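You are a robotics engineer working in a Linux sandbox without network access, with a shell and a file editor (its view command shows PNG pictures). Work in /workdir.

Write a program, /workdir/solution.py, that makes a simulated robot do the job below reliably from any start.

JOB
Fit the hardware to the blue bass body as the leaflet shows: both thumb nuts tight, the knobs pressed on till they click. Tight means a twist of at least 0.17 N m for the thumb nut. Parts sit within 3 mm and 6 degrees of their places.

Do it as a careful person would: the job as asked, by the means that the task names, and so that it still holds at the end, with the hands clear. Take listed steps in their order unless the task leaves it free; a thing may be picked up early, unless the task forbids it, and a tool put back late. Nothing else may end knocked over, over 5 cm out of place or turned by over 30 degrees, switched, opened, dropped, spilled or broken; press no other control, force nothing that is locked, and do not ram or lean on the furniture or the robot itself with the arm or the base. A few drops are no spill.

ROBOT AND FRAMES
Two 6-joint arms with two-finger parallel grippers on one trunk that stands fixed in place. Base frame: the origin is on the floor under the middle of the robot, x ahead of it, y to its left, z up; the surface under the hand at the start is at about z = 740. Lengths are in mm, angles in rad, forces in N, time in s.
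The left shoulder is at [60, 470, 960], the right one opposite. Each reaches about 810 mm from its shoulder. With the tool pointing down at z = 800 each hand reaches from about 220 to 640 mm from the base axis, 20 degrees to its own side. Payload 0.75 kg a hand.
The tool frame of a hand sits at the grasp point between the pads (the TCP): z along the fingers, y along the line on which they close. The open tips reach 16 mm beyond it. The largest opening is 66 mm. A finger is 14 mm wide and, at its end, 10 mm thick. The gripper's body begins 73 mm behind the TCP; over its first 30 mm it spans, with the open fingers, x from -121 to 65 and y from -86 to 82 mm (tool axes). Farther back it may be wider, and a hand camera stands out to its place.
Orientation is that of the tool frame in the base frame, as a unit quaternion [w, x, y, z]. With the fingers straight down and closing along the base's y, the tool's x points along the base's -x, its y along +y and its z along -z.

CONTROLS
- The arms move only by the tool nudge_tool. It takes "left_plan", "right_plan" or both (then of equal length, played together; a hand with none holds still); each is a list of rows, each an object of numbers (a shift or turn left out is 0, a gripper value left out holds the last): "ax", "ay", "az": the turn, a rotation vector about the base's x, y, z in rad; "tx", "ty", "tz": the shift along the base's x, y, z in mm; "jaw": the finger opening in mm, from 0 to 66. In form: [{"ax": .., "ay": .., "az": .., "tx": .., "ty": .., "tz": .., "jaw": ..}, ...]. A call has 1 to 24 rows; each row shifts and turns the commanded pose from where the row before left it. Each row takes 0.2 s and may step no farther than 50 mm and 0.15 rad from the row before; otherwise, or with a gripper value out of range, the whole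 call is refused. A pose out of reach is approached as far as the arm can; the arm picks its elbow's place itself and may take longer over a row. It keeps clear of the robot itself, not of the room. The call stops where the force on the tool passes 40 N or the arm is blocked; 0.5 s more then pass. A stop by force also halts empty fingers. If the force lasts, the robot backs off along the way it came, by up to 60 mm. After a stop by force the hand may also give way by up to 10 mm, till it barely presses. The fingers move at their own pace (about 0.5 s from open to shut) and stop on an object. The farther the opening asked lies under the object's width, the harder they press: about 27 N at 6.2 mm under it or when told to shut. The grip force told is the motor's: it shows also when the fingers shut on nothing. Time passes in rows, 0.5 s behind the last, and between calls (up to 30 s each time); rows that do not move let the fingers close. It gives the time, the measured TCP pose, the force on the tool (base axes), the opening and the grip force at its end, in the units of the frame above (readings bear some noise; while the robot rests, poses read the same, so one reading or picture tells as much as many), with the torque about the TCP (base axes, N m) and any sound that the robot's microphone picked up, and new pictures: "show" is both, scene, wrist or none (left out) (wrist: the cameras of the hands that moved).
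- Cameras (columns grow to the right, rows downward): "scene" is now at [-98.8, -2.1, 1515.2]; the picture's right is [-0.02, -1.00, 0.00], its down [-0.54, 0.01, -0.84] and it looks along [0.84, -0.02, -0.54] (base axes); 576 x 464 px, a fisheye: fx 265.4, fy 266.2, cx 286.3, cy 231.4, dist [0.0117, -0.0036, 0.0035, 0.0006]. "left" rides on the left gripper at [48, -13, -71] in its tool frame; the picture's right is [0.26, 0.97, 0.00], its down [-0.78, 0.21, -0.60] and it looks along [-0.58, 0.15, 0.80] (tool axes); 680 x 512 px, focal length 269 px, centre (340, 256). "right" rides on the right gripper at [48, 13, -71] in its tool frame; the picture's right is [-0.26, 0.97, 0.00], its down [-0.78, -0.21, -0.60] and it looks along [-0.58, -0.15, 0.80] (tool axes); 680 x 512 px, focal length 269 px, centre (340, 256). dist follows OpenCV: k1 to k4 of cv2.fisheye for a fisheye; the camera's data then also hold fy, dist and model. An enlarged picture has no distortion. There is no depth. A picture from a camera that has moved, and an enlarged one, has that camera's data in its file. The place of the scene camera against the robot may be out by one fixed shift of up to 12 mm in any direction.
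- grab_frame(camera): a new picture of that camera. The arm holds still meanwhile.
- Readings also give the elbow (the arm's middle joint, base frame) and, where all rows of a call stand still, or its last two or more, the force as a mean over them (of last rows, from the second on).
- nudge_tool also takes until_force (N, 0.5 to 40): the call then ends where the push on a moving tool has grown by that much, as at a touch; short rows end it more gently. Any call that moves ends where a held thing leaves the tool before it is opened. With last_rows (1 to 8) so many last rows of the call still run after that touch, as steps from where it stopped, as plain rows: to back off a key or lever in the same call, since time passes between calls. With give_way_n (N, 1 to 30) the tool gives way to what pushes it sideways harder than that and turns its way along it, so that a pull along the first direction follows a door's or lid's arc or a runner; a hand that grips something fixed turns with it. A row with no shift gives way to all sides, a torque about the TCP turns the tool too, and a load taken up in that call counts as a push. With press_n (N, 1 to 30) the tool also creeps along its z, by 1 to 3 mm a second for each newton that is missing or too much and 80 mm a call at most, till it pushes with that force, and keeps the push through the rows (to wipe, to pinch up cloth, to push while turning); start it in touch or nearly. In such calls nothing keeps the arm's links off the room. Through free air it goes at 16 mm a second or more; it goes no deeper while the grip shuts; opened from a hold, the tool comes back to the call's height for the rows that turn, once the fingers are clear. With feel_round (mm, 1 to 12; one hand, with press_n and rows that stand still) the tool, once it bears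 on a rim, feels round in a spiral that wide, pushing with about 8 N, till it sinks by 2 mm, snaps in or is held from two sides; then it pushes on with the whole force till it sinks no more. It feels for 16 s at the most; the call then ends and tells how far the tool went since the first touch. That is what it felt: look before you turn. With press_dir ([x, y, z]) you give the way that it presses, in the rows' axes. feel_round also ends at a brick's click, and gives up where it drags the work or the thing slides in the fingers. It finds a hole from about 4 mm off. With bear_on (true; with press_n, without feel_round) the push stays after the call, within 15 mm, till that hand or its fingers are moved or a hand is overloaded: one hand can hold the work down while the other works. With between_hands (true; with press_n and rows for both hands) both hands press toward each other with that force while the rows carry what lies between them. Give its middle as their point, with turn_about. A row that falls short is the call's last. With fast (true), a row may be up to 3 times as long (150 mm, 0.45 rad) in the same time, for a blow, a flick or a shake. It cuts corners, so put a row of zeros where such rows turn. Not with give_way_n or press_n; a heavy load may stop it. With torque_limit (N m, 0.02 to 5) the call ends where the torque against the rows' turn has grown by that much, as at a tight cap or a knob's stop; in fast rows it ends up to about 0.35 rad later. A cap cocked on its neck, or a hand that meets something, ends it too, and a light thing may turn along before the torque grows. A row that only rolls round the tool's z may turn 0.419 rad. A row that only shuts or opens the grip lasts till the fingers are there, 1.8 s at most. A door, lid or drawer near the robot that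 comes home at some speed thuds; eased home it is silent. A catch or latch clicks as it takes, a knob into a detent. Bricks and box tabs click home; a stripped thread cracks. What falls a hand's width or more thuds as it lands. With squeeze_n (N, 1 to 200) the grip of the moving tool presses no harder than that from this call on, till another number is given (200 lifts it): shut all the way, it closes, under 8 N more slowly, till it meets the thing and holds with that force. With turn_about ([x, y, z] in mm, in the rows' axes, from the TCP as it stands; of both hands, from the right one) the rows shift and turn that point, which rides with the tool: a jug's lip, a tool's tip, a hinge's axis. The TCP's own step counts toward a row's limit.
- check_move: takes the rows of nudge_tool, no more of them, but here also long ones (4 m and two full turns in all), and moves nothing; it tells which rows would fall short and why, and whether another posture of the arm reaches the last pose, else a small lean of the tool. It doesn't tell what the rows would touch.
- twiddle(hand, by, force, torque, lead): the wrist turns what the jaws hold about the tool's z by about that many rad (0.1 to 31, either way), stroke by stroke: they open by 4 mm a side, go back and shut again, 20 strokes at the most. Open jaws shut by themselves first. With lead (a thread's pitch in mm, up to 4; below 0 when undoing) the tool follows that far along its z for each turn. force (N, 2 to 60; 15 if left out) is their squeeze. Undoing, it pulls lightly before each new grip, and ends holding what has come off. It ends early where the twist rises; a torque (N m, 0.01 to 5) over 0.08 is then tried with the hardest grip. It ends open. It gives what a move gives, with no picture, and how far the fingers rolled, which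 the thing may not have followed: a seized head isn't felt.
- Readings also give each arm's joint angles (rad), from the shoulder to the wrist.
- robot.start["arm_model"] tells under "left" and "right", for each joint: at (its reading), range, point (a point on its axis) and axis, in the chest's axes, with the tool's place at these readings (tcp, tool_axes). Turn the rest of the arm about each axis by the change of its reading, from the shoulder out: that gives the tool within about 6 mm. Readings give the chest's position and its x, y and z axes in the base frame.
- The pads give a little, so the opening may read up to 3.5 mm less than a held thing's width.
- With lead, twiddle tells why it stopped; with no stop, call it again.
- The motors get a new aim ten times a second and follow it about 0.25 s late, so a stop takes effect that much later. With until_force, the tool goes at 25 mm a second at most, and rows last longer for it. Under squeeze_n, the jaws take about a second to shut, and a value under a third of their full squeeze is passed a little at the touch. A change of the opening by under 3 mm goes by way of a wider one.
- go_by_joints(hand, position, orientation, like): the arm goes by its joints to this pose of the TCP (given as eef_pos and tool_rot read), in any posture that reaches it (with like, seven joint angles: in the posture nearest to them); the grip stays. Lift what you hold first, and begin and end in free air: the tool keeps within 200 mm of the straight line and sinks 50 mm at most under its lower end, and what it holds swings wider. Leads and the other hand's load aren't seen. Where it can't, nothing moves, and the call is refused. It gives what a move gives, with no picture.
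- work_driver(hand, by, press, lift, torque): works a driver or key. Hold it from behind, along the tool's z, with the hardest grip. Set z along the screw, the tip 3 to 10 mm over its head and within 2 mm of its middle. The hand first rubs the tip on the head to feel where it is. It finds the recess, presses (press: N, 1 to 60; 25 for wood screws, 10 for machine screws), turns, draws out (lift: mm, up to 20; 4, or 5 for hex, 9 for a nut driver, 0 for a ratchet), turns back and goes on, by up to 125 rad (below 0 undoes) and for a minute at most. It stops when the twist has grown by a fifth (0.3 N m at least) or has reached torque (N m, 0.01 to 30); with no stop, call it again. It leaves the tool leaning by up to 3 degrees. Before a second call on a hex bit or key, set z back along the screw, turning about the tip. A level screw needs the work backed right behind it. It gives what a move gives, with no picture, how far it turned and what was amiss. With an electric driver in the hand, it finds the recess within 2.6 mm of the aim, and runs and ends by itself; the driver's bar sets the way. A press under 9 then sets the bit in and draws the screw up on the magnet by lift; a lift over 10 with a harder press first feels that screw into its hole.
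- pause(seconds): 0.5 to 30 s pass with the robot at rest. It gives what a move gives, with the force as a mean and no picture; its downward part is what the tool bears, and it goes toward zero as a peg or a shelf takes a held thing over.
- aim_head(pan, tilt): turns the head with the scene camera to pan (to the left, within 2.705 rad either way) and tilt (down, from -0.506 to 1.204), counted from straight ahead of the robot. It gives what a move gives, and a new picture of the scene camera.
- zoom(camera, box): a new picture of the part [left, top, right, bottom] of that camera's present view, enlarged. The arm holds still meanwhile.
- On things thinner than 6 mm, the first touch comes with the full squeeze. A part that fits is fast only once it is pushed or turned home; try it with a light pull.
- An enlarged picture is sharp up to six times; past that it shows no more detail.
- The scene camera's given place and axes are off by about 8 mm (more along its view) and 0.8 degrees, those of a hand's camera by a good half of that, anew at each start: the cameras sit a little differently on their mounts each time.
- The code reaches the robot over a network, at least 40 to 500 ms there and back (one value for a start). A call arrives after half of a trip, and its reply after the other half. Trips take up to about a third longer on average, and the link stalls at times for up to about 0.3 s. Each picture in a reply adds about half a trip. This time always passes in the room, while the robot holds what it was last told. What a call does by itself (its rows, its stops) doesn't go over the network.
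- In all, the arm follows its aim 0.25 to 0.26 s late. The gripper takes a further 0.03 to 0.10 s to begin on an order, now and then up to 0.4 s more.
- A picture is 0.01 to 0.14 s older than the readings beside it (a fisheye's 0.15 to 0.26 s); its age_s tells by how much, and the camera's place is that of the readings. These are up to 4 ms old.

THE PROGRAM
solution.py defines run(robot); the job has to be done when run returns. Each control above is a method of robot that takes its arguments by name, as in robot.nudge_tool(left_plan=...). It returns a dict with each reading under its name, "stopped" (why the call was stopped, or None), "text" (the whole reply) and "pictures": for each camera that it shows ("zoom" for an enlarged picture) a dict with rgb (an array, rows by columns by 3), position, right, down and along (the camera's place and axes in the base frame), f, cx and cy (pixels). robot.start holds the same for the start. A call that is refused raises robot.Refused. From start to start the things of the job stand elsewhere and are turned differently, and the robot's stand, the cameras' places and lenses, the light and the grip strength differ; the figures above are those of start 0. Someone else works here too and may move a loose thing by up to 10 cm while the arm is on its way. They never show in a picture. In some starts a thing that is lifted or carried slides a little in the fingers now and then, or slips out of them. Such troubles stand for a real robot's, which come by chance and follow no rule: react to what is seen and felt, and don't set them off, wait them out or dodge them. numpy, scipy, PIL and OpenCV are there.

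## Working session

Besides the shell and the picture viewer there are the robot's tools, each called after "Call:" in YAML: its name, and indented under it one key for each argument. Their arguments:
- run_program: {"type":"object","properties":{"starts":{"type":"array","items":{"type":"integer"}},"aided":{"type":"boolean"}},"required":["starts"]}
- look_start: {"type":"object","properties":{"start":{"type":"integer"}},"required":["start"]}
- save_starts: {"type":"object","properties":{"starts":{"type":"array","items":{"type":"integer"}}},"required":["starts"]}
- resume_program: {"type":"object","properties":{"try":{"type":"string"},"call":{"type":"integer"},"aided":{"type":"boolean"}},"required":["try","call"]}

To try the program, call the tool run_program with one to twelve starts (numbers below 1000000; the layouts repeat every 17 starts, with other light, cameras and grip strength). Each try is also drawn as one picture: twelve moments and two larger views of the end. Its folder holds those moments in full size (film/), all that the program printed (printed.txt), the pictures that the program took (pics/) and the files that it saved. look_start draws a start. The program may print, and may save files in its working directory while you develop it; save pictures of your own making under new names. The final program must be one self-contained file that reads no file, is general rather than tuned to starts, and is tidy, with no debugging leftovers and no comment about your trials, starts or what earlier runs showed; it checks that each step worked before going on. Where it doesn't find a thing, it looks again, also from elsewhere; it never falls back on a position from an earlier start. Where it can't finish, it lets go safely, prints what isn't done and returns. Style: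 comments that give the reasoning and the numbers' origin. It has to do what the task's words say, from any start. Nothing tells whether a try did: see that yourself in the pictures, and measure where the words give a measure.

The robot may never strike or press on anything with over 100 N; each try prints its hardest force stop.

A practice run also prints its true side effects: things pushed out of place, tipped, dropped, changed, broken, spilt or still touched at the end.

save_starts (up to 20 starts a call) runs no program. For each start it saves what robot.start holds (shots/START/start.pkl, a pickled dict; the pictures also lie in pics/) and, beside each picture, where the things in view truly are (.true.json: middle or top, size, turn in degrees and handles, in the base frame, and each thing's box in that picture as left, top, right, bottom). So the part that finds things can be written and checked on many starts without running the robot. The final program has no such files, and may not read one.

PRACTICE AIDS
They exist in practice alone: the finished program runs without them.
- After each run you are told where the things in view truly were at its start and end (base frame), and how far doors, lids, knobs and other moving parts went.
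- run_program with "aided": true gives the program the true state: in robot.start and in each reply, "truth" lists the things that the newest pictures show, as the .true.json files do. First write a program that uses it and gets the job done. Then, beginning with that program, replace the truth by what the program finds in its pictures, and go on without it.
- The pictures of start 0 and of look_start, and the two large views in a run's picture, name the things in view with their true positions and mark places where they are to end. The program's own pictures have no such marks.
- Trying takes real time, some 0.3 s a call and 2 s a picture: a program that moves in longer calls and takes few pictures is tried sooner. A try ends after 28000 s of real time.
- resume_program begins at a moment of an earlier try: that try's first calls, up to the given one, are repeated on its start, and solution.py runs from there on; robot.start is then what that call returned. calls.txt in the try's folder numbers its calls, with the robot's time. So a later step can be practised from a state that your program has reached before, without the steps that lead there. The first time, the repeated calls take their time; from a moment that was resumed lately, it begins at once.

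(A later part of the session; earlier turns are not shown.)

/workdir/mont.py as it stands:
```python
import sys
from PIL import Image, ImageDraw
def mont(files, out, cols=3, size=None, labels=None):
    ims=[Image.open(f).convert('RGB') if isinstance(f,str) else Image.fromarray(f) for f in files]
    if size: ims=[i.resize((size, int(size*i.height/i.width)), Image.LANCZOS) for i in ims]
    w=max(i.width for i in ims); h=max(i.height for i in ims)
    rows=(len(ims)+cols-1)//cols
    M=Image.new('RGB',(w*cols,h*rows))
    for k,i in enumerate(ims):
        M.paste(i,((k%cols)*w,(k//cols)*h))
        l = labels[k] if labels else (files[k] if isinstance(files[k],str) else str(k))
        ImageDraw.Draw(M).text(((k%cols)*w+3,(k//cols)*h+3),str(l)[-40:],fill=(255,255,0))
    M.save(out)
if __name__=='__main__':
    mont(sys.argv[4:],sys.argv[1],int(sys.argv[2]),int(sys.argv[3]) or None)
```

```bash
cd /workdir && cat src/82_search.py dev/devwrap.py dev/x12.py dev/smoke.py build.py
```

```text
# ---------------------------------------------------------------------------
# Finding a part again that has been dropped or moved
# ---------------------------------------------------------------------------

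class Searching(Workshop):
    def __init__(self, robot):
        super().__init__(robot)
        self.reference = []  # the overview from before the present part was fetched
        self.last_seen = []  # the points at which a part was lost sight of

    def overview(self):
        """Two views of the body and the bench beside it, always from the same postures."""
        arm, views = self.rig.right, []
        for station in (0, -1):
            self.travel(arm, self.waiting_pose(arm, station))
            views.append(self.rig.look(arm))
        return views

    def changes(self, kind):
        """The points at which the overview has changed by about the size of such a part."""
        grid, level, found = self.bench.grid, self.body[2, 3], []
        for pair in zip(self.reference, self.overview()):
            before, after = (np.log(grid.seen(view, view.smooth, level) + 12) for view in pair)
            both = np.all([ndimage.binary_erosion(grid.seen(view, view.open, level), iterations=2) for view in pair], 0)
            both &= np.linalg.norm(grid.xy - pair[1].camera[:2, 3], axis=2) < 420
            after -= np.median((after - before)[both], 0)
            # The two views differ by a few millimetres, so a cell is compared with its neighbours too.
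            step = np.maximum(after - ndimage.maximum_filter(before, (3, 3, 1)), ndimage.minimum_filter(before, (3, 3, 1)) - after)
            changed = ndimage.binary_opening(both & (step.max(2) > 0.15), np.ones((2, 2)))
            labels, count = ndimage.label(ndimage.binary_dilation(changed, iterations=2))
            for k in range(1, count + 1):
                xy = grid.xy[changed & (labels == k)]
                share = len(xy) * grid.cell ** 2 / kind.size[:2].prod()
                point = Spot(xy, level, None).middle
                pixel = pair[1].project(point)[0]
                for _ in range(2):
                    point = pair[1].on_level(pixel, self.planner.obstacles.floor(point + ring(0, 0, 0, 8)) + kind.middle[2])
                if share > 0.12:
                    found.append((abs(np.log(share)), point))
            drawdiff(pair, step, changed)  #dev
        note("changes", [(round(float(c), 2), p.round()) for c, p in found])  #dev
        return [point for _, point in sorted(found, key=lambda pair: pair[0])]

    def locate(self, kind, point):
        """Looks at a point from three sides and tries every way that such a part may lie there.
        Gives the best match: the edge samples found less those missed, their share, the pose."""
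        arm, radius = self.nearer_arm(point), np.linalg.norm(kind.size) / 2
        poses = list(itertools.islice(self.planner.viewpoints(arm, point, 150 + radius), 14))
        sights, views = [], []
        for _ in poses[:3]:
            T = max(poses, key=lambda T: min([np.linalg.norm(T[:3, :3] @ GAZE - sight) for sight in sights] or [0]))
            sights.append(T[:3, :3] @ GAZE)
            self.travel(arm, T)
            views.append(self.rig.look(arm, point + turned([(radius, -10), (radius, 10)]), 20))
        keep("locate", kind, point, views, self)  #dev
        return self.match(kind, point, views)

    def match(self, kind, point, views):
        trials = []
        for lie in [0, 1, 5] + [2] * (kind.turns == 1) + [3] * (kind is SADDLE):
            turns = kind.turns if lie in (0, 5) else 1
            for degrees in range(0, 360 // turns, 30) if turns else [0]:
                T = flat_pose(*point[:2], 0, np.radians(degrees)) @ kind.resting(LIES[lie])
                T = raised(T, self.planner.obstacles.floor(apply(T, kind.points)))
                trials.append((0, 0, T, kind.doubt(T, 5 + 0.05 * kind.size[0], 4, 6, 10)))
        # The views are fitted one after another, as the camera's place errs by a millimetre in each.
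        for view in views:
            fits = [(Fit([view], kind.shape, T, cov), found, missed) for found, missed, T, cov in trials]
            trials = [(found + fit.count, missed + fit.missed, fit.T, fit.cov + kind.doubt(fit.T, 1, 1, 1, 1))
                      for fit, found, missed in fits]
            trials = sorted(trials, key=lambda trial: trial[1] - trial[0])[:16]
        found, missed, T, _ = trials[0]
        note("located", kind.name, found, missed, "lie", lie_of(T), tw(T), [(a - b, lie_of(c)) for a, b, c, _ in trials[1:8]])  #dev
        for k, view in enumerate(views): draw(Fit([view], kind.shape, T, spread(.7, .5)), [view], "locate%d" % k)  #dev
        return found - missed, found / (found + missed + 10), T

    def pick_out(self, kind, points):
        """Looks at some points for a part of this kind that isn't known yet; notes the best match."""
        known = [part.middle() for part in self.loose] + [apply(self.body @ s.part, s.kind.middle) for s in self.fitted()]
        visited, matches = [], []
        for point in points:
            if len(visited) < 5 and all(np.linalg.norm((point - other)[:2]) > 12 for other in visited):
                visited.append(point)
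                score, support, T = self.locate(kind, point)
                if support > 0.55 and all(np.linalg.norm(apply(T, kind.middle) - other) > 9 for other in known):
                    matches.append((score, T))
                    if support > 0.75:
                        break
        if matches:
            self.adopt(Part(kind, max(matches, key=lambda match: match[0])[1]))
        return bool(matches)

    def search(self, kind):
        """Looks where things have changed and where the part was last; then over the whole bench."""
        if not (self.last_seen and self.pick_out(kind, self.changes(kind)[:3] + self.last_seen)):
            earlier = self.bench
            self.survey(RANDOM.uniform(-25, 25, 2) * (self.whim > 1))
            spots = sorted(self.bench.spots, key=lambda spot: spot.unlike(kind) + (earlier.loose[earlier.grid.index(spot.middle)] > 0))
            if not self.pick_out(kind, [spot.middle + (0, 0, kind.middle[2]) for spot in spots if spot.unlike(kind) < 3]):
                raise Trouble(f"no {kind.name} is to be found")
        self.last_seen = []
import pickle as _pickle, time as _time, traceback as _tb, os as _os, json as _json, io as _io
np.set_printoptions(precision=2,suppress=True,linewidth=200)
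_LOG=open('notes.txt','w')
class Tap:
    calls=[]; base=0
    def __init__(s,robot):
        s._r=robot; s.start=robot.start; s.Refused=robot.Refused
        Tap.calls=[('start',{},s._strip(robot.start))]; Tap.t0=_time.time()
    @staticmethod
    def _strip(r):
        r=dict(r); r['pictures']={c:{k:v for k,v in p.items() if k!='rgb'} for c,p in r.get('pictures',{}).items()}; return r
    def __getattr__(s,name):
        if name.startswith('__'): raise AttributeError(name)
        def f(**kw):
            r=getattr(s._r,name)(**kw); Tap.calls.append((name,kw,s._strip(r)))
            extra=[l for l in r['text'].split('\n') if not l.startswith(('left','right','time','chest','head','taken','truth','stops so far','stopped')) and 'of its own' not in l]
            if extra or r.get('stopped'): note('   !',name,r.get('stopped'),extra)
            if len(Tap.calls)%100==0: dump()
            return r
        return f
def ncall(): return Tap.base+len(Tap.calls)-1
def note(*a): print('[%d]'%ncall(),*[round(float(x),2) if isinstance(x,(float,np.floating)) else x for x in a],file=_LOG,flush=True)
def tw(T):
    t=to_twist(T); return np.r_[t[:3],np.degrees(t[3:])]
def deg6(t): return np.r_[t[:3],np.degrees(t[3:])]
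def dump():
    if not getattr(Tap,'offline',0): _pickle.dump(Tap.calls,open('log.pkl','wb'))
def _named(): return {id(v):k for k,v in globals().items() if not k.startswith('_') and (isinstance(v,type) and v.__module__==Tap.__module__ or type(v).__module__==Tap.__module__ and k.isupper())}
def checkpoint(job,tag=''):
    import gzip
    named=_named(); _os.makedirs('ckpt',exist_ok=True)
    class P(_pickle.Pickler):
        def persistent_id(s,o): return 'robot' if isinstance(o,Tap) else named.get(id(o))
    with gzip.open('ckpt/%04d.pkl'%ncall(),'wb',1) as f: P(f,2).dump(job)
    note('CHECKPOINT',tag)
def restore(path,robot):
    import gzip
    class U(_pickle.Unpickler):
        def persistent_load(s,k): return robot if k=='robot' else globals()[k]
    return U(gzip.open(path)).load()
def resumed(robot):
    "the job of /workdir/dev/resume.txt if this try is a resumed one"
    if robot.start.get('time',0)<1: return None
    run,call=open('/workdir/dev/resume.txt').read().split(); Tap.base=int(call)
    return restore('/workdir/runs/%s/ckpt/%04d.pkl'%(run,int(call)),robot)
def guarded(main):
    def run(robot):
        try: main(Tap(robot))
        except Exception: note(_tb.format_exc()); print(_tb.format_exc()[-600:])
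        finally: note('real %.0f s'%(_time.time()-Tap.t0)); dump()
    return run
def draw(fit,views,tag):
    from PIL import Image
    _os.makedirs('fits',exist_ok=True)
    for k,v in enumerate(views):
        im=(255*(v.rgb/255.)**.7).astype(np.uint8); im[v.open==0]=(im[v.open==0]*.7+[30,0,30]).astype(np.uint8)
        if hasattr(fit,'matched'):
            p=fit.profiles
            for u,m,w in zip(p.pixels,fit.matched,p.view_of):
                if w==k: cv2.circle(im,tuple((u*16).round().astype(int)),18,(0,255,0) if m else (255,0,0),-1,cv2.LINE_AA,4)
        Image.fromarray(im).save('fits/%04d_%s%s.jpg'%(ncall(),tag.replace(' ','_'),k or ''),quality=85)
def drawmap(b):
    from PIL import Image
    H=b.loose; im=cv2.applyColorMap(np.clip(np.sqrt(H)*14,0,255).astype(np.uint8),cv2.COLORMAP_TURBO)[...,::-1].copy(); im[H==0]=0; im[(H==0)&~b.top]=60
    for sp in b.spots:
        box=cv2.boxPoints(cv2.minAreaRect(sp.xy.astype(np.float32))); cv2.polylines(im,[np.stack(b.grid.index(box)[::-1],1).astype(np.int32)],True,{'brass':(255,200,0),'dark':(255,0,255),'light':(255,255,255)}[sp.colour])
    _os.makedirs('fits',exist_ok=True); Image.fromarray(im[::-1,::-1]).save('fits/%04d_map.png'%ncall())
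def rel(J,goal): a=J.held.arm; return tw(inverse(goal)@a.tool()@J.held.T)
def drawdiff(pair,step,changed):
    from PIL import Image
    _os.makedirs('fits',exist_ok=True); g=Grid(2.0); z=782
    ims=[(255*(g.seen(v,v.rgb,z)/255.)**.7).astype(np.uint8) for v in pair]; d=np.clip(step*500,0,255).astype(np.uint8); d[changed]=(255,0,0)
    c=g.index(pair[1].camera[:3,3]); y0=max(0,c[1]-210)
    Image.fromarray(np.hstack([i[30:330,y0:y0+420][::-1,::-1] for i in ims+[d]])).save('fits/%04d_diff%d.jpg'%(ncall(),int(-pair[1].camera[1,3])),quality=88)
def keep(tag,kind,point,views,J):
    _os.makedirs('keep',exist_ok=True)
    vs=[dict(jpg=cv2.imencode('.jpg',v.rgb,[1,95])[1],f=v.f,centre=v.centre,camera=v.camera,open=np.packbits(v.open)) for v in views]
    _pickle.dump(dict(tag=tag,kind=kind.name,point=point,views=vs,heights=J.planner.obstacles.heights.astype(np.float16),body=J.body),open('keep/%04d.pkl'%ncall(),'wb'))
def st(J,goal,hold,r,tag):
    R=J.rig.right; c=R.converge(R.command,R.q); lead=c-R.q-R.lag(R.q); T=R.tool()
    note(tag,apply(T,hold)-goal[:3,3],'tilt',np.degrees(T[:2,2]),'q6 %.3f'%R.q[5],'lead',(lead*1000).round(),'tq',r['right_wrist_torque'][2],'F',r['right_ft_force'],R.width,R.grip)
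_run=run
def snug(J,goal,hold):
    rig=J.rig; R=rig.right
    if R.q[5]>1.5:
        rig.relax(R); rig.set_jaw(R,32,squeeze_n=FULL); J.roll(goal,hold,0)
    r=rig.set_jaw(R,0,squeeze_n=FULL); st(J,goal,hold,r,'full')
    far=J.seats[1].fast
    for k in range(14):
        step=.02 if k<6 else .05 if k<10 else .1
        R.command=R.command@flat_pose(yaw=step); v=R.command[:3,2]*step
        try: r=rig.play(R,[dict(ax=v[0],ay=v[1],az=v[2]),{},{}])
        except Trouble: break
        st(J,goal,hold,r,'snug')
        if k==0: note([(a,b) for a,b in r.items() if 'mean' in a])
        if not far and abs(r['right_wrist_torque'][2])>.35: break
run=guarded(_run); main=_run
def main(robot):
    J=Job(robot); S=J.seats
    def assemble():
        for k in (0,1,2,3,11,12,13):
            J.complete(S[k]); checkpoint(J,'done '+S[k].kind.name)
    J.survey(); J.take_stock(); note("lacking",[k.name for k in J.lacking()]); checkpoint(J,'surveyed')
    a=J.rig.right; note('shoulder sign',a.leverage(TCP)[2,1])
    assemble(); J.leave()
run=guarded(main)
"runs a dev main against a kinematic stand-in (no physics, fits stubbed) from a surveyed checkpoint: python3 dev/smoke.py run [dev files]"
from lib import *
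import time
run=sys.argv[1]; m=module(build.devsource(['/workdir/'+f for f in sys.argv[2:]]),'/tmp/smoke')
old=m.restore(sorted(glob.glob(f'/workdir/runs/{run}/ckpt/*.pkl'))[0],None)
class Bot:
    start=newrun(run)[0][2]; Refused=ValueError
fresh=m.Job; J=fresh(Bot); J.rig=old.rig; J.body,J.bench=old.body,old.bench
J.loose=[m.Part(p.kind,m.flat_pose(*p.T[:2,3],J.bench.level,m.yaw_of(p.T))) for p in old.loose]
rig=J.rig; rig.lenses=Bot.start['pictures']; J.update(); N=[0]
def play(arm,rows,**o):
    N[0]+=1
    if 'jaw' in rows[0]: arm.width=rows[0]['jaw'] or getattr(J,'_w',20)
    return dict(text='',stopped=None,right_ft_force=0,right_wrist_torque=[0,0,.4])
real=type(rig).follow
def follow(arm,path,jaw=None,free=True,**o):
    assert all(q is not None for q in path); r=real(rig,arm,path,jaw,False,**o); q=arm.q; arm.q=path[-1].copy()
    if J.held and J.held.kind is m.NUT and abs(arm.q-q)[[0,2,3,4,5]].max()==0 and q[1]>arm.q[1]: arm.q=q
    if J.held and J.held.kind is m.KNOB and not free: rig.clicks+=1
    if o.get('torque_limit') and np.random.rand()<.3: raise m.Trouble('torque')
    return r
def call(control,**kw):
    N[0]+=1; a=getattr(rig,kw['camera']); p=dict(rig.lenses[a.side]); C=m.Arm.chain(a,a.q)[0]@a.given_mount
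    p.update(position=C[:3,3],right=C[:3,0],down=C[:3,1],along=C[:3,2]); return dict(pictures={a.side:p,'zoom':p})
rig.follow,rig.play,rig.call=follow,play,call
pick=fresh.pick
def pick2(s,arm,part,grip): J._w=grip.width; return pick(s,arm,part,grip)
fresh.pick=pick2
class FakeFit:
    def __init__(s,views,shape,guess,cov): np.linalg.cholesky(cov); s.T,s.cov,s.support,s.count,s.missed=guess,cov*.01,np.float64(.9),100,5
m.Fit=FakeFit; m.draw=m.keep=m.drawdiff=lambda *a:None; m.checkpoint=lambda *a:None; fresh.survey=fresh.take_stock=lambda s,*a,**k:None
m.Tap.calls=[(0,0,dict(right_ft_force=0))]; m.resumed=lambda r:J; m.Job=lambda r:J
t=time.time(); m.main(Bot); print('calls',N[0],'fitted',len(J.fitted()),'%.0f s'%(time.time()-t)); os.system('grep -a "TROUBLE\|relay" /tmp/smoke/notes.txt | cut -c1-150')
"python3 build.py -> final solution.py (lines ending in #dev are dropped); python3 build.py dev [files] -> development build"
import sys,glob
def source(dev=False):
    s=''.join(open(f).read() for f in sorted(glob.glob('/workdir/src/*.py')))
    return s if dev else ''.join(l for l in s.splitlines(True) if not l.rstrip().endswith('#dev'))
def devsource(files=()):
    return source(True).rstrip()+'\n\n\n'+open('/workdir/dev/devwrap.py').read()+'\n'+''.join(open(f).read() for f in files)
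if __name__=='__main__':
    s=devsource(sys.argv[2:]) if len(sys.argv)>1 else source().rstrip()+'\n'
    open('/workdir/solution.py','w').write(s); compile(s,'solution.py','exec'); print(len(s.splitlines()),'lines')
```

```bash
cd /workdir && cat src/55_bench.py src/20_edges.py
```

```text
# ---------------------------------------------------------------------------
# The bench: where the body lies, what else stands on it, and how high
# ---------------------------------------------------------------------------

BENCH = 740.0  # its height as the task gives it; the calibration refines it


class Grid:
    """Square cells over all that the arms can reach."""

    def __init__(self, cell):
        self.cell, self.corner = cell, np.array([100.0, -900.0])
        xs, ys = np.arange(self.corner[0], 900, cell), np.arange(self.corner[1], 650, cell)
        self.xy = np.stack(np.meshgrid(xs, ys, indexing="ij"), -1)
        self.shape = self.xy.shape[:2]

    def index(self, points):
        cells = np.rint((np.asarray(points)[..., :2] - self.corner) / self.cell).astype(int)
        return tuple(np.moveaxis(np.clip(cells, 0, np.array(self.shape) - 1), -1, 0))

    def polygon(self, points, convex=True):
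        """The cells under a polygon, or under the convex hull of some points."""
        cells = np.rint((points[:, 1::-1] - self.corner[::-1]) / self.cell * 16).astype(np.int32)
        return cv2.fillPoly(np.zeros(self.shape, np.uint8), [cv2.convexHull(cells) if convex else cells], 1, shift=4) > 0

    def distance(self, cells):
        """Each cell's distance in mm from the nearest of the given ones."""
        return cv2.distanceTransform((~cells).astype(np.uint8), cv2.DIST_L2, 5) * self.cell

    def seen(self, view, image, z):
        """What an image of the view holds for each cell at the level z; zero out of sight."""
        lens = np.array([[view.f, 0, view.centre[0] - 0.5], [0, view.f, view.centre[1] - 0.5], [0, 0, 1]])
        plane = np.array([[0, self.cell, self.corner[0]], [self.cell, 0, self.corner[1]], [0, 0, z], [0, 0, 1]])
        H = lens @ inverse(view.camera)[:3] @ plane
        values = cv2.warpPerspective(image, H, self.shape[::-1], flags=cv2.INTER_NEAREST | cv2.WARP_INVERSE_MAP)
        values[np.add.outer(H[2, 1] * np.arange(self.shape[0]), H[2, 0] * np.arange(self.shape[1])) + H[2, 2] < 1] = 0
        return values


def tint(colours):
    """Logarithms of red and of blue against green, which light and shade leave alone."""
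    logs = np.log(colours + 3)
    return logs[..., 0] - logs[..., 1], logs[..., 2] - logs[..., 1]


def find_body(views, level):
    """Slides and turns the body's outline over the blue in each view, laid out from above.
    Gives the best pose and the share of the pattern that agrees there."""
    grid, half, middle = Grid(5.0), 58, np.array([0.0, 95.0])
    pattern = np.zeros((2 * half + 1,) * 2, np.float32)

    def fill(polygon, value):
        cv2.fillPoly(pattern, [np.rint((polygon - middle)[:, ::-1] / grid.cell + half).astype(np.int32)], value)

    fill(BODY_OUTLINE[:, :2], 1)
    pattern[(ndimage.distance_transform_edt(pattern == 0) < 5) & (pattern == 0)] = -1
    for pocket in POCKETS + [NECK_POCKET]:
        fill(pocket_corners(pocket)[:, :2], -1)
    maps = []
    for view in views:
        red, blue = tint(view.smooth)
        maps.append(grid.seen(view, np.where(blue - red > 0.5, 1, -1).astype(np.float32) * view.open, level))
    evidence = np.clip(np.sum(maps, 0) / 1.5, -1, 1)
    best = (-1.0, None)
    for degrees in range(0, 360, 3):
        turn = cv2.getRotationMatrix2D((half, half), degrees, 1)
        kernel = cv2.warpAffine(pattern, turn, pattern.shape) / abs(pattern).sum()
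        score = cv2.filter2D(evidence, -1, kernel, borderType=cv2.BORDER_CONSTANT)
        cell = np.unravel_index(score.argmax(), score.shape)
        if score[cell] > best[0]:
            best = (score[cell], flat_pose(*grid.xy[cell], level, np.radians(degrees)) @ flat_pose(*-middle))
    return best[1], best[0]


class Spot:
    """Something that lies about: its middle, the direction and size of its footprint, its colour."""

    def __init__(self, xy, z, colour):
        (x, y), (a, b), degrees = cv2.minAreaRect(xy.astype(np.float32))
        self.xy, self.middle, self.colour = xy, np.array([x, y, z]), colour
        self.yaw = np.radians(degrees + 90 * (b > a))
        self.size = np.array([max(a, b), min(a, b)])

    def unlike(self, kind):
        """How badly it matches a kind of part; below 1 is a fair match. What is hidden behind
        a thing counts to its footprint, so too large a one weighs less than too small a one."""
        excess = self.size - kind.size[:2]
        return np.sum(np.where(excess > 0, excess / 30, -excess / (6 + 0.15 * kind.size[:2]))) + (self.colour != kind.colour)


class Bench:
    """Wherever a view shows the bench's own colour, nothing stands in the line of sight. So
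    several views carve out the free space, and what is left are the things, of whatever sort."""

    LEVELS = [0, 8, 16, 22, 28, 34, 45, 60, 80, 110, 140, 170, 200, 250]
    UNKNOWN = 400.0
    WALL_GAP = 15.0  # the bench stands about 20 mm off the walls

    def __init__(self, views, body, known):
        self.grid = grid = Grid(2.0)
        self.level = body[2, 3] - BODY_HEIGHT
        from_body = grid.distance(grid.polygon(apply(body, BODY_OUTLINE), False))
        colours = [self.relative_colours(view, views, (from_body > 20) & (from_body < 120)) for view in views]
        masks = [self.bare(view, colour) for view, colour in zip(views, colours)]
        free = [sum(grid.seen(view, mask, self.level + z) for view, mask in zip(views, masks)) > 0 for z in self.LEVELS]
        self.top = grid.polygon(grid.xy[self.largest(free[0])])
        self.inland = grid.distance(~self.top)
        standing = ~free[1] & (self.inland > 7) & (from_body > 6)
        tallest = self.tallest(standing)
        self.loose = np.select([seen | (tallest <= z) for seen, z in zip(free, self.LEVELS)], self.LEVELS, self.UNKNOWN)
        front = np.cumsum(self.top, 0) == 0  # between the bench and the robot, which keeps clear of itself
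        self.loose[(grid.distance(self.top) > self.WALL_GAP) & ~(front & self.top.any(0))] = self.UNKNOWN
        for points in known:
            near = grid.distance(grid.polygon(points)) < 8
            self.loose[near], standing[near] = 0, False
        labels, count = ndimage.label(ndimage.binary_opening(standing, np.ones((4, 4))))
        tops = [grid.seen(view, np.dstack([colour, view.open]), self.level + 15) for view, colour in zip(views, colours)]
        self.spots = [Spot(grid.xy[labels == k], self.level, self.colour_at(tops, labels == k))
                      for k in range(1, count + 1) if (labels == k).sum() * grid.cell ** 2 < 12000]

    def tallest(self, standing):
        """Bounds the heights where no view shows the bench behind a thing. Nothing stands
        over 3.5 times as high as it is wide, and what is over 130 mm wide and long is a
        leaflet: a tent card, which leans back by 28 degrees and so rises less than 2.2 in 1."""
        inside = self.grid.distance(~standing)
        labels, count = ndimage.label(standing)
        half_widths = np.r_[0, ndimage.maximum(inside, labels, np.arange(1, count + 1))]
        cards = half_widths[labels] > 65
        behind_foot = ndimage.maximum_filter1d(np.cumsum(cards, 0) * self.grid.cell, 41, axis=1)
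        return np.where(cards, 2.2 * behind_foot, 7 * ndimage.maximum_filter(inside, 25) * standing)

    @staticmethod
    def largest(cells):
        labels = ndimage.label(cells)[0]
        return labels == 1 + np.bincount(labels.ravel())[1:].argmax()

    def relative_colours(self, view, views, round_body):
        """Red tint, blue tint and brightness against the bench as this camera renders it."""
        bench = np.vstack([self.grid.seen(other, other.smooth, self.level)[round_body & (self.grid.seen(other, other.open, self.level) > 0)]
                           for other in views if other.arm is view.arm])
        soft = cv2.GaussianBlur(view.smooth, (0, 0), 0.8)
        tints = [own - np.median(usual) for own, usual in zip(tint(soft), tint(bench))]
        return np.dstack(tints + [view.smooth.mean(2) / np.median(bench.mean(1))]).astype(np.float32)

    @staticmethod
    def bare(view, colour):
        """The pixels that show the bench. Grey things are 0.15 less green than it is; gloss
        takes up to 0.07 off it, and shadows up to two thirds of its brightness."""
        red, blue, brightness = np.moveaxis(colour, -1, 0)
        like = (abs((red + blue) / 2 + 0.02) < 0.1) & (abs(red - blue) < 0.15) & (brightness > 0.33) & (brightness < 1.8)
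        # A flat line of sight would turn a small error of the camera's pose into a large one.
        pixels = np.dstack(np.meshgrid(*map(np.arange, like.shape[::-1])))
        steep = np.linalg.norm(view.on_level(pixels, BENCH) - view.camera[:3, 3], axis=2) < 2 * (view.camera[2, 3] - BENCH)
        labels = ndimage.label(ndimage.binary_opening(like & steep & (view.open > 0), np.ones((5, 5))))[0]
        return ndimage.binary_erosion((labels > 0) & (np.bincount(labels.ravel())[labels] > 400), np.ones((3, 3))).astype(np.uint8)

    @staticmethod
    def colour_at(tops, cells):
        core = ndimage.binary_erosion(cells, iterations=2)
        samples = np.vstack([top[core if core.any() else cells] for top in tops])
        red, blue, brightness = samples[samples[:, 3] >= samples[:, 3].max(), :3].T
        if np.percentile(red - blue, 75) > 0.5:  # quartiles, as glare bleaches a thing in some of the views
            return "brass"
        return "dark" if np.percentile(brightness, 25) < 1.0 and np.median(red + blue) > 0 else "light"

    def take(self, points):
        """Forgets the spot of a part that is now known by its shape, with what it hid."""
        from_part = self.grid.distance(self.grid.polygon(points))
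        for spot in [spot for spot in self.spots if from_part[self.grid.index(spot.xy)].min() == 0]:
            self.spots.remove(spot)
            self.loose[(self.grid.distance(self.grid.polygon(spot.xy)) < 9) & (from_part < 45)] = 0


class Obstacles:
    """Heights of, and distances from, all that stands about: the unknown things, the body
    with its pockets and pegs, the known parts as (kind, pose), and the robot itself."""

    def __init__(self, bench, body, parts):
        grid = self.grid = bench.grid
        heights = self.heights = bench.loose + bench.level

        def build(cells, top):
            heights[cells] = np.maximum(heights[cells], top)

        build(grid.polygon(apply(body, BODY_OUTLINE), False), body[2, 3])
        for pocket in POCKETS + [NECK_POCKET]:
            heights[grid.polygon(apply(body, pocket_corners(pocket, -2)))] = body[2, 3] - pocket[4]
        pieces = [apply(body, turned([(3, 0), (3, 12.4)], x, y, 8)) for x, y in PEGS]
        for piece in pieces + [apply(T, piece) for kind, T in parts for piece in kind.shape.pieces]:
            build(grid.polygon(piece), bench.level + 2 * np.ceil((piece[:, 2].max() - bench.level) / 2 - 0.2))
        # The robot refuses poses at its platform and round its shoulders (found with check_move).
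        build(grid.xy[..., 0] < 195, 850)
        build(np.hypot(grid.xy[..., 0] - 60, abs(grid.xy[..., 1]) - 470) < 115, 1060)
        self.levels = np.unique(heights)
        self.distances = np.stack([grid.distance(heights >= z) for z in self.levels], -1)

    def around(self, points):
        """The least distance of the points from anything."""
        over = np.maximum(points[:, 2:] - self.levels, 0)
        return np.hypot(self.distances[self.grid.index(points)], over).min()

    def beside(self, points):
        """The least distance sideways, from the things that stand higher than a point."""
        return np.where(self.levels > points[:, 2:] + 0.5, self.distances[self.grid.index(points)], 99).min()

    def floor(self, points):
        """The height at which something over these points would lie, as a rule."""
        return np.percentile(self.heights[self.grid.index(points)], 70)

# ---------------------------------------------------------------------------
# Pictures, and fitting the edges of a known shape to them
# ---------------------------------------------------------------------------

# Signed edge detectors: weights on the steps of log red, green and blue from the
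# outside of an outline to its inside. ANY takes a step of whatever colour.
ANY = (0.0, 0.0, 0.0)
DARKER = (-0.58, -0.58, -0.58)
LIGHTER = (0.58, 0.58, 0.58)
WARMER = (0.7, 0.0, -0.7)


def picture_pose(picture):
    axes = np.stack([picture["right"], picture["down"], picture["along"]], 1)
    u, _, vt = np.linalg.svd(axes)
    return pose(picture["position"], u @ vt)


class View:
    """An undistorted picture, the pose of its camera and the pixels that are not hidden."""

    def __init__(self, picture, camera):
        self.rgb = np.ascontiguousarray(picture["rgb"])
        self.f = float(picture["f"])
        self.centre = np.array([picture["cx"], picture["cy"]], float)
        self.camera = camera
        self.smooth = cv2.GaussianBlur(self.rgb.astype(np.float32), (0, 0), 0.7)
        self.open = np.zeros(self.rgb.shape[:2], np.uint8)
        self.open[2:-2, 2:-2] = 1

    def project(self, points):
        """Pixel coordinates (whole numbers at the pixels' middles) and depths."""
        local = apply(inverse(self.camera), points)
        depth = local[..., 2]
        return self.centre - 0.5 + self.f * local[..., :2] / np.maximum(depth, 1)[..., None], depth

    def on_level(self, pixels, z):
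        """Where the rays through these pixels meet the level z."""
        plane = (np.asarray(pixels, float) - self.centre + 0.5) / self.f
        rays = np.concatenate([plane, np.ones_like(plane[..., :1])], -1) @ self.camera[:3, :3].T
        eye = self.camera[:3, 3]
        return eye + rays * ((z - eye[2]) / np.minimum(rays[..., 2], -1e-3))[..., None]

    def cover(self, image, points, margin=0):
        """Clears in `image` what the convex hull of the points covers."""
        pixels, depth = self.project(points)
        if (depth > 1).sum() >= 3:
            hull = cv2.convexHull(np.clip(pixels[depth > 1], -2e4, 2e4).round().astype(np.int32))
            cv2.fillConvexPoly(image, hull, 0)
            if margin >= 1:
                cv2.polylines(image, [hull], True, 0, int(2 * margin))

    def hide(self, points, margin=0):
        self.cover(self.open, points, margin)

    def shows(self, points):
        pixels, depth = self.project(points)
        return (depth > 1) & (sample(self.open, pixels, cv2.INTER_NEAREST) > 0)


def sample(image, pixels, how=cv2.INTER_LINEAR):
    """Values of the image at pixels of any array shape; zero outside."""
    flat = np.clip(pixels, -1e4, 1e4).astype(np.float32).reshape(-1, 2)
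    if not len(flat):
        return np.zeros(pixels.shape[:-1] + image.shape[2:], image.dtype)
    grid = np.pad(flat, ((0, -len(flat) % 256), (0, 0))).reshape(-1, 256, 2)
    values = cv2.remap(image, grid, None, how).reshape((-1,) + image.shape[2:])
    return values[:len(flat)].reshape(pixels.shape[:-1] + image.shape[2:])


def segment(a, b, inward, detector=ANY, step=1.5):
    """Edge samples along a straight line: rows of point, direction, inward, detector."""
    a, b = np.array(a, float), np.array(b, float)
    count = max(2, round(np.linalg.norm(b - a) / step))
    points = a + (np.arange(count)[:, None] + 0.5) / count * (b - a)
    return np.c_[points, np.tile(np.r_[unit(b - a), inward, detector], (count, 1))]


def rectangle(x, y, z, length, width, detector=ANY, step=1.5):
    """Edge samples round a level rectangle, its very corners left out."""
    a, b, rows = length / 2, width / 2, []
    for s in (-1, 1):
        rows.append(segment((x + s * a, y - b + 0.5, z), (x + s * a, y + b - 0.5, z), (-s, 0, 0), detector, step))
        rows.append(segment((x - a + 0.5, y + s * b, z), (x + a - 0.5, y + s * b, z), (0, -s, 0), detector, step))
    return np.vstack(rows)


def ring(x, y, z, radius, count=24):
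    angle = np.arange(count) * 2 * np.pi / count
    return np.c_[x + radius * np.cos(angle), y + radius * np.sin(angle), np.full(count, float(z))]


def circle(x, y, z, radius, detector=ANY, count=16):
    points = ring(x, y, z, radius, count)
    inward = unit([x, y, z] - points)
    return np.c_[points, np.cross(inward, (0, 0, 1)), inward, np.tile(detector, (count, 1))]


def moved(T, rows):
    """Edge samples taken from the frame of T to the frame that T is given in."""
    R = T[:3, :3].T
    return np.c_[apply(T, rows[:, :3]), rows[:, 3:6] @ R, rows[:, 6:9] @ R, rows[:, 9:]]


def turned(profile, x=0.0, y=0.0, count=48):
    """Vertices of a convex solid of revolution from (radius, z) pairs."""
    return np.vstack([ring(x, y, z, radius, count) for radius, z in profile])


def block(xs, ys, zs, rounding=0.0):
    """Vertices of a box whose edges are rounded."""
    if not rounding:
        return corners(xs, ys, zs)
    inner = corners(*[(low + rounding, high - rounding) for low, high in (xs, ys, zs)])
    ball = unit(corners((0, 0.4, 1), (0, 0.4, 1), (0, 0.4, 1))[1:])
    return np.vstack([c + rounding * ball * np.sign(c - inner.mean(0)) for c in inner])


class Shape:
    """Convex pieces, which give the outline from any side, and marks on faces that look up.
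    Screens are pieces that only hide; what lies under the floor is sunk out of sight."""

    def __init__(self, pieces=(), marks=(), step=1.5, screens=(), floor=-np.inf):
        self.pieces = list(pieces)
        self.marks = np.vstack(marks) if len(marks) else np.zeros((0, 12))
        self.step = step
        self.screens = list(screens)
        self.floor = floor
        self.points = np.vstack(self.pieces + [self.marks[:, :3]])

    def edges(self, view, T):
        """The edge samples that the view can show with the shape at T."""
        eye = apply(inverse(T), view.camera[:3, 3])
        pixels = [view.project(apply(T, piece))[0].astype(np.float32) for piece in self.pieces + self.screens]
        orders = [cv2.convexHull(p, returnPoints=False).ravel() for p in pixels]
        hulls = [p[order] for p, order in zip(pixels, orders)]
        rows = [self.marks[self.marks[:, 2] < eye[2]] if self.pieces else self.marks]
        for k, piece in enumerate(self.pieces + self.screens):
            # Only a piece that stands above a mark can hide it.
            marks = rows[0]
            covered = within(hulls[k], view.project(apply(T, marks[:, :3]))[0], 2)
            rows[0] = marks[~(covered & (marks[:, 2] < piece[:, 2].max() - 1))]
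        for k, piece in enumerate(self.pieces):
            outline = self.outline(piece[orders[k]], piece.mean(0), eye)
            for other, hull in zip(self.pieces + self.screens, hulls):
                if other is not piece:
                    covered = within(hull, view.project(apply(T, outline[:, :3]))[0], 2)
                    outline = outline[~(covered & (outline[:, 2] < other[:, 2].max() + 2))]
            rows.append(outline)
        rows = np.vstack(rows)
        return rows[view.shows(apply(T, rows[:, :3])) & (rows[:, 2] > self.floor)]

    def outline(self, loop, middle, eye):
        sides = np.roll(loop, -1, 0) - loop
        sight = unit(loop - eye)
        lengths = np.linalg.norm(np.cross(sides, sight), axis=1) + 1e-9
        ends = np.cumsum(lengths)
        along = np.arange(self.step / 2, ends[-1], self.step)
        k = np.searchsorted(ends, along)
        points = loop[k] + sides[k] * (1 - (ends[k] - along) / lengths[k])[:, None]
        inward = unit(np.cross(sides[k], sight[k]))
        inward *= np.sign(((middle - points) * inward).sum(1))[:, None]
        return np.c_[points, unit(sides[k]), inward, np.zeros_like(points)]


def within(hull, pixels, margin):
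    """Which pixels lie in a convex polygon or within the margin of it."""
    sides = unit(np.roll(hull, -1, 0) - hull)
    outward = np.c_[sides[:, 1], -sides[:, 0]]
    outward *= np.sign(((hull - hull.mean(0)) * outward).sum())
    return (pixels @ outward.T - (hull * outward).sum(1) < margin).all(1)


class Profiles:
    """Colour profiles across the expected edges, and how each edge moves with the pose."""

    def __init__(self, views, shape, T, cov):
        parts = [self.lay_out(view, shape.edges(view, T), T) for view in views]
        self.rows, self.pixels, self.normals, self.J = (np.concatenate(column) for column in zip(*parts))
        self.view_of = np.concatenate([np.full(len(part[0]), k) for k, part in enumerate(parts)])
        self.count = len(self.rows)
        if not self.count:
            return
        self.sigma = np.sqrt(np.einsum("ij,jk,ik->i", self.J, cov, self.J))
        self.reach = int(np.clip(3.2 * np.percentile(self.sigma, 90) + 4, 6, 220))
        offsets = np.arange(-self.reach, self.reach + 1.0)
        colours, shown = [], []
        for view, (_, pixels, normals, _) in zip(views, parts):
            line = pixels[:, None] + offsets[:, None] * normals[:, None]
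            aside = 1.2 * normals[:, None, ::-1] * (1, -1)
            colours.append(sum(sample(view.smooth, line + k * aside) for k in (-1, 0, 1)) / 3)
            shown.append(sample(view.open, line, cv2.INTER_NEAREST))
        self.colours = np.concatenate(colours)
        # Steps of the logarithm count alike in light and shade; the 12 grey levels
        # keep the grain of the darkest parts from counting as edges.
        steps = np.gradient(np.log(self.colours + 12), axis=1)
        detector = self.rows[:, 9:]
        signed = np.einsum("isc,ic->is", steps, detector)
        strength = np.where(detector.any(1)[:, None], np.maximum(signed, 0), np.linalg.norm(steps, axis=2))
        self.strength = strength * ndimage.minimum_filter1d(np.concatenate(shown), 3, axis=1)

    @staticmethod
    def lay_out(view, rows, T):
        points = rows[:, :3]

        def shift(direction):
            return (view.project(apply(T, points + 0.01 * direction))[0] - pixels) / 0.01

        pixels = view.project(apply(T, points))[0]
        normals = unit(shift(rows[:, 3:6]))[:, ::-1] * (1, -1)
        normals *= np.where((shift(rows[:, 6:9]) * normals).sum(1) < 0, -1, 1)[:, None]
        by_shift = np.stack([(shift(axis) * normals).sum(1) for axis in np.eye(3)], 1)
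        return rows, pixels, normals, np.c_[by_shift, np.cross(points, by_shift)]

    def search(self, cov, rng):
        """The twist within the covariance that lays most samples on edges: a swarm of
        guesses, thinned and drawn tighter as the edges are sharpened."""
        response = (self.strength / (self.strength + 0.08)).astype(np.float32)
        root = np.linalg.cholesky(cov)
        pick = np.arange(0, self.count, max(1, self.count // 160))
        response, moves = response[pick], (self.J[pick] @ root).astype(np.float32)
        swarm = 1.3 * rng.standard_normal((3000, 6)).astype(np.float32)
        scale = 0.3
        while True:
            blur = scale * np.median(self.sigma)
            widened = ndimage.maximum_filter1d(response, 2 * int(blur / 2) + 1, axis=1)
            widened = np.pad(ndimage.gaussian_filter1d(widened, max(0.5, blur / 2), axis=1), ((0, 0), (1, 1)))
            index = np.clip(np.rint(swarm @ moves.T) + self.reach + 1, 0, 2 * self.reach + 2).astype(np.intp)
            score = widened[np.arange(len(pick)), index].mean(1) - 0.002 * (swarm ** 2).sum(1)
            swarm = swarm[np.argsort(-score)[:50]]
            if blur < 0.6:
                return root @ swarm[0]
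            swarm = np.repeat(swarm, 24, 0) + scale * rng.standard_normal((1200, 6)).astype(np.float32)
            scale *= 0.65

    def nearest_edges(self, window):
        """Offset in pixels to the best edge near each sample, and whether there is one."""
        offsets = np.arange(-self.reach, self.reach + 1.0)
        strength, rows = self.strength, np.arange(self.count)
        peaks = strength * (strength >= ndimage.maximum_filter1d(strength, 3, axis=1))
        worth = peaks / (peaks + 0.15) * np.exp(-0.5 * (offsets / window) ** 2)
        k = worth[:, 3:-3].argmax(1) + 3
        # The logarithm draws an edge toward its dark side, so its place is taken from the
        # plain colours: it lies where they have gone half of their way.
        local = self.colours[rows[:, None], k[:, None] + np.arange(-3, 4)]
        steps = np.diff(local, axis=1)
        way = unit(local[:, 5] - local[:, 1])
        weight = np.maximum(np.einsum("isc,ic->is", steps, way), 0) ** 2 + 1e-9
        found = offsets[k] + weight @ (np.arange(6) - 2.5) / weight.sum(1)
        return found, peaks[rows, k] > 0.035


class Fit:
    """Pose of a shape that best explains the edges in some views, given a guess and its
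    covariance (a twist in the shape's frame). `support` is the share of the visible edge
    samples that found an edge; `information` and `pull` are the normal equations."""

    PIXEL_NOISE = 0.8  # generous, as the errors along one edge are not independent

    def __init__(self, views, shape, guess, cov):
        self.T, self.cov, self.support, self.count, self.missed = guess, cov, 0.0, 0, 0
        rng = np.random.default_rng(0)
        for share in (1.0, 0.06):
            profiles = Profiles(views, shape, self.T, share * cov)
            if profiles.count < 12:
                return
            if np.median(profiles.sigma) > 1.0:
                self.T = self.T @ from_twist(profiles.search(share * cov, rng))
        prior = np.linalg.inv(cov)
        for window in (2.5, 1.8, 1.4, 1.2):
            profiles = Profiles(views, shape, self.T, 0 * cov)
            if profiles.count < 12:
                return
            offsets, found = profiles.nearest_edges(window)
            J, step = profiles.J, np.zeros(6)
            astray = to_twist(inverse(guess) @ self.T)
            for _ in range(4):
                misfit = offsets - J @ step
                weight = found / (1 + (misfit / (0.5 * window)) ** 2) ** 2 / self.PIXEL_NOISE ** 2
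                self.information = (J.T * weight) @ J
                step = np.linalg.solve(self.information + prior, J.T @ (weight * offsets) - prior @ astray)
            self.T = self.T @ from_twist(step)
        misfit = offsets - J @ step
        self.pull = J.T @ (weight * misfit)
        self.cov = np.linalg.inv(self.information + prior)
        self.profiles, self.misfit = profiles, misfit
        self.matched = found & (abs(misfit) < 1.3)
        self.support, self.count, self.missed = self.matched.mean(), int(self.matched.sum()), int((~self.matched).sum())
```

```bash
cd /workdir && cat dev/lib.py dev/t46.py; ls runs; ls runs/022_start58 runs/022_start58/keep; ls start0/pics
```

```text
import sys; sys.path.insert(0,'/workdir'); sys.path.insert(0,'/workdir/dev')
import build, pickle, glob, json, os
from PIL import Image
from mont import mont
open('/workdir/dev/sol.py','w').write(build.source())
from sol import *
np.set_printoptions(precision=2,suppress=True,linewidth=170)
def load(f):
    f=f.replace('.png','').replace('.json','')
    d=json.load(open(f+'.json')); d={k:(np.array(v) if isinstance(v,list) else v) for k,v in d.items()}
    d['rgb']=np.array(Image.open(f+'.png').convert('RGB')); d['name']=f
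    return d
def save(im,f='/workdir/pics/m.png'): Image.fromarray(im).save(f)
def bright(im,g=.6): return (255*(im/255.)**g).astype(np.uint8)
def oldrun(run):
    "start dict and list of (camera, picture, readings, tag) of an exploration run"
    L=pickle.load(open(f'/workdir/runs/{run}/log.pkl','rb')); st=dict(L[0][2])
    st['pictures']={c:load(f'/workdir/runs/{run}/pics/000_{c}') for c in('left','right','scene')}
    fs=[f for f in sorted(glob.glob(f'/workdir/runs/{run}/pics/*.png')) if not os.path.basename(f).startswith('000')]
    E=[e for e in L[1:] if e[3]]; assert len(E)==len(fs),(len(E),len(fs))
    return st,[(e[1].get('camera','scene'),load(f),e[2],e[4]) for e,f in zip(E,fs)]
def overlay(fit,views,k=0,g=.6):
    im=bright(views[k].rgb,g).copy(); im[views[k].open==0]=(im[views[k].open==0]*.6+[40,0,40]).astype(np.uint8)
    if fit.count:
        p=fit.profiles
        for u,m,v in zip(p.pixels,fit.matched,p.view_of):
            if v==k: cv2.circle(im,tuple((u*16).round().astype(int)),16,(0,255,0) if m else (255,0,0),-1,cv2.LINE_AA,4)
    return im
def rectify(view,T,xr,yr,z,s,step=None):
    X,Y=np.meshgrid(np.arange(xr[0],xr[1],1/s),np.arange(yr[1],yr[0],-1/s))
    im=sample(view.rgb,view.project(apply(T,np.stack([X,Y,np.full_like(X,z)],-1)))[0],cv2.INTER_CUBIC).copy()
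    if step:
        for x in np.arange(np.ceil(xr[0]/step)*step,xr[1],step):
            c=int(round((x-xr[0])*s)); im[::4,c:c+1]=(255,255,0); cv2.putText(im,'%g'%x,(c,10),0,.35,(0,255,255))
        for y in np.arange(np.ceil(yr[0]/step)*step,yr[1],step):
            r=int(round((yr[1]-y)*s)); im[r:r+1,::4]=(255,255,0); cv2.putText(im,'%g'%y,(0,r),0,.35,(0,255,255))
    return im
def plot(series,f='/workdir/pics/m.png',w=1700,h=190):
    "series: list of panels, each a list of 1-d arrays"
    cols=[(255,80,80),(80,255,80),(90,160,255),(255,255,0),(255,0,255)]; out=[]
    for panel in series:
        im=np.zeros((h,w,3),np.uint8); lo=min(np.nanmin(a) for a in panel); hi=max(np.nanmax(a) for a in panel)+1e-9
        st=10**np.floor(np.log10((hi-lo)/2)); st*=2 if (hi-lo)/st>10 else 1
        Y=lambda v:int(h-6-(v-lo)/(hi-lo)*(h-12))
        for g in np.arange(np.ceil(lo/st)*st,hi,st): im[Y(g)]=50; cv2.putText(im,'%g'%round(g,4),(0,Y(g)+4),0,.35,(200,200,200))
        for a,c in zip(panel,cols):
            p=[(int(35+k*(w-45)/max(1,len(a)-1)),Y(v)) for k,v in enumerate(a) if v==v]
            cv2.polylines(im,[np.array(p)],False,c,1,cv2.LINE_AA)
            for u in p: cv2.circle(im,u,2,c,-1)
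        im[-1]=200; out.append(im)
    save(np.vstack(out),f)
def newrun(run):
    "calls of a run made with devwrap, pictures filled in lazily by pics()"
    L=pickle.load(open(f'/workdir/runs/{run}/log.pkl','rb'))
    fs=sorted(glob.glob(f'/workdir/runs/{run}/pics/*.png'),key=lambda f:int(os.path.basename(f).split('_')[0]))
    first=[f for f in fs if os.path.basename(f).startswith('000_')]; fs=[f for f in fs if f not in first]
    for c in L[0][2]['pictures']: L[0][2]['pictures'][c]['rgb']=np.array(Image.open(f'/workdir/runs/{run}/pics/000_{c}.png').convert('RGB'))
    E=[p for e in L[1:] for p in e[2]['pictures'].values()]
    if len(E)!=len(fs): print('pictures',len(E),'files',len(fs))
    for p,f in zip(E,fs): p['file']=f
    return L
def pic(e):
    p=dict(list(e[2]['pictures'].values())[0]); p['rgb']=np.array(Image.open(p['file']).convert('RGB')); return p
class Replay:
    "serves the logged replies of a run in their order"
    class Refused(Exception): pass
    def __init__(s,run,first=0):
        s.L=newrun(run); s.k=first; s.start=s.L[0][2]
    def __getattr__(s,name):
        if name.startswith('__'): raise AttributeError(name)
        def f(**kw):
            s.k+=1; n,_,r=s.L[s.k]; assert n==name,(s.k,n,name); r=dict(r)
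            r['pictures']={c:pic(s.L[s.k]) for c in r['pictures']}; return r
        return f
def module(src,out='/tmp/off'):
    os.makedirs(out,exist_ok=True); os.chdir(out)
    import types; m=types.ModuleType('m'); sys.modules['m']=m; exec(compile(src,'m.py','exec'),m.__dict__); m.Tap.offline=1; return m
def fitsets(pattern='*',tag=None,kind=None):
    out=[]
    for f in sorted(glob.glob(f'/workdir/dev/fits_{pattern}.pkl')):
        for d in pickle.load(open(f,'rb')):
            if (tag is None or d['tag'] in tag) and (kind is None or d['kind']==kind):
                vs=[]
                for v in d['views']:
                    rgb=cv2.imdecode(v['jpg'],1); w=View(dict(rgb=rgb,f=v['f'],cx=v['centre'][0],cy=v['centre'][1]),v['camera']); w.open=np.unpackbits(v['open'])[:w.open.size].reshape(w.open.shape); vs.append(w)
                d['views']=vs; out.append(d)
    return out
_runs={}
def runjob(run):
    "the log of a run and its calibrated job (first checkpoint)"
    if run not in _runs:
        if 'm' not in sys.modules: module(build.devsource([])); os.chdir('/workdir')
        m=sys.modules['m']; _runs[run]=newrun(run),m.restore(sorted(glob.glob(f'/workdir/runs/{run}/ckpt/*.pkl'))[0],None)
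    return _runs[run]
def view_at(run,call,mask=True):
    L,J=runjob(run); arm=getattr(J.rig,L[call][1]['camera']); p=pic(L[call])
    arm.read(next(e[2] for e in L[call::-1] if 'left_eef_pos' in e[2])); q=arm.joints_at(p); v=View(p,arm.tool(q)@arm.mount); v.arm,v.q=arm,q
    if mask: Rig.hide_fingers(arm,v)
    return v
def notes(run,word):
    import re
    return [(int(l[1:l.index(']')]),l[l.index(']')+2:].strip()) for l in open(f'/workdir/runs/{run}/notes.txt',errors='ignore') if l.startswith('[') and re.search(word,l)]
def lastvec(s): return np.array(s[s.rindex('[')+1:s.rindex(']')].split(),float)
def untw(v): return from_twist(np.r_[v[:3],np.radians(v[3:])])
from lib import *
np.set_printoptions(precision=1,suppress=True,linewidth=200,formatter={'float':lambda v:'%6.1f'%v})
def trace(run,side='right'):
    "per call: commanded joints, measured joints"
    L=pickle.load(open(f'/workdir/runs/{run}/log.pkl','rb')); st=L[0][2]; a=Arm(side,st); out=[]
    for i,(n,kw,r) in enumerate(L):
        if side+'_eef_pos' not in r: continue
        rows=kw.get(side+'_plan',[]) if n=='nudge_tool' else []
        for row in rows:
            a.command=pose(a.command[:3,3]+[row.get(k,0) for k in('tx','ty','tz')],rotation([row.get(k,0) for k in('ax','ay','az')])@a.command[:3,:3])
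        b=a.q; a.read(r)
        if rows and (r['stopped'] or 'out of reach' in r['text']): a.rebase()
        qc=a.converge(a.command,a.q)
        if qc is None: continue
        out.append(dict(i=i,n=n,rows=len(rows),qc=qc,q=a.q.copy(),b=b,t=r['time'],sag=np.linalg.solve(a.jacobian(a.q)[1],a.sag(a.q)),fr=a.friction(a.q),r=r,kw=kw,T=a.chain(a.q)[0]))
    return a,out
if __name__=='__main__':
    a,tr=trace(sys.argv[1]); lo,hi=int(sys.argv[2]),int(sys.argv[3]); p=None
    for e in tr:
        if lo<=e['i']<=hi: print(e['i'],e['n'][:4],'%2d %.2f'%(e['rows'],e['t']-p['t']),'dcmd',(e['qc']-p['qc'])*1e3,'dq',(e['q']-p['q'])*1e3,'lead',(e['qc']-e['q']-e['sag'])*1e3)
        p=e
    print(e['fr']*1e3)
002_start0
003_start1
004_start1
005_start1
006_start1
007_start1
007_start19
008_start1
008_start2
008_start3
009_start1
010_start2
010_start3
011_start20
011_start37
012_start0
012_start13
012_start14
012_start2
012_start6
012_start9
013_start14
013_start2
014_start2
015_start2
016_start2
017_start21
017_start22
017_start25
018_start34
018_start35
018_start36
018_start38
018_start39
018_start40
018_start41
018_start42
018_start54
019_start43
019_start44
019_start45
019_start46
019_start47
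019_start48
019_start49
019_start50
020_start51
020_start52
020_start53
020_start55
020_start56
020_start57
021_start0
022_start58
022_start59
022_start60
022_start61
022_start62
022_start63
023_start1
runs/022_start58:
calls.txt
ckpt
film
film.png
fits
keep
log.pkl
notes.txt
pics
printed.txt
solution.py

runs/022_start58/keep:
0162.pkl
0170.pkl
0177.pkl
000_left.json
000_left.png
000_right.json
000_right.png
000_scene.json
000_scene.png
```

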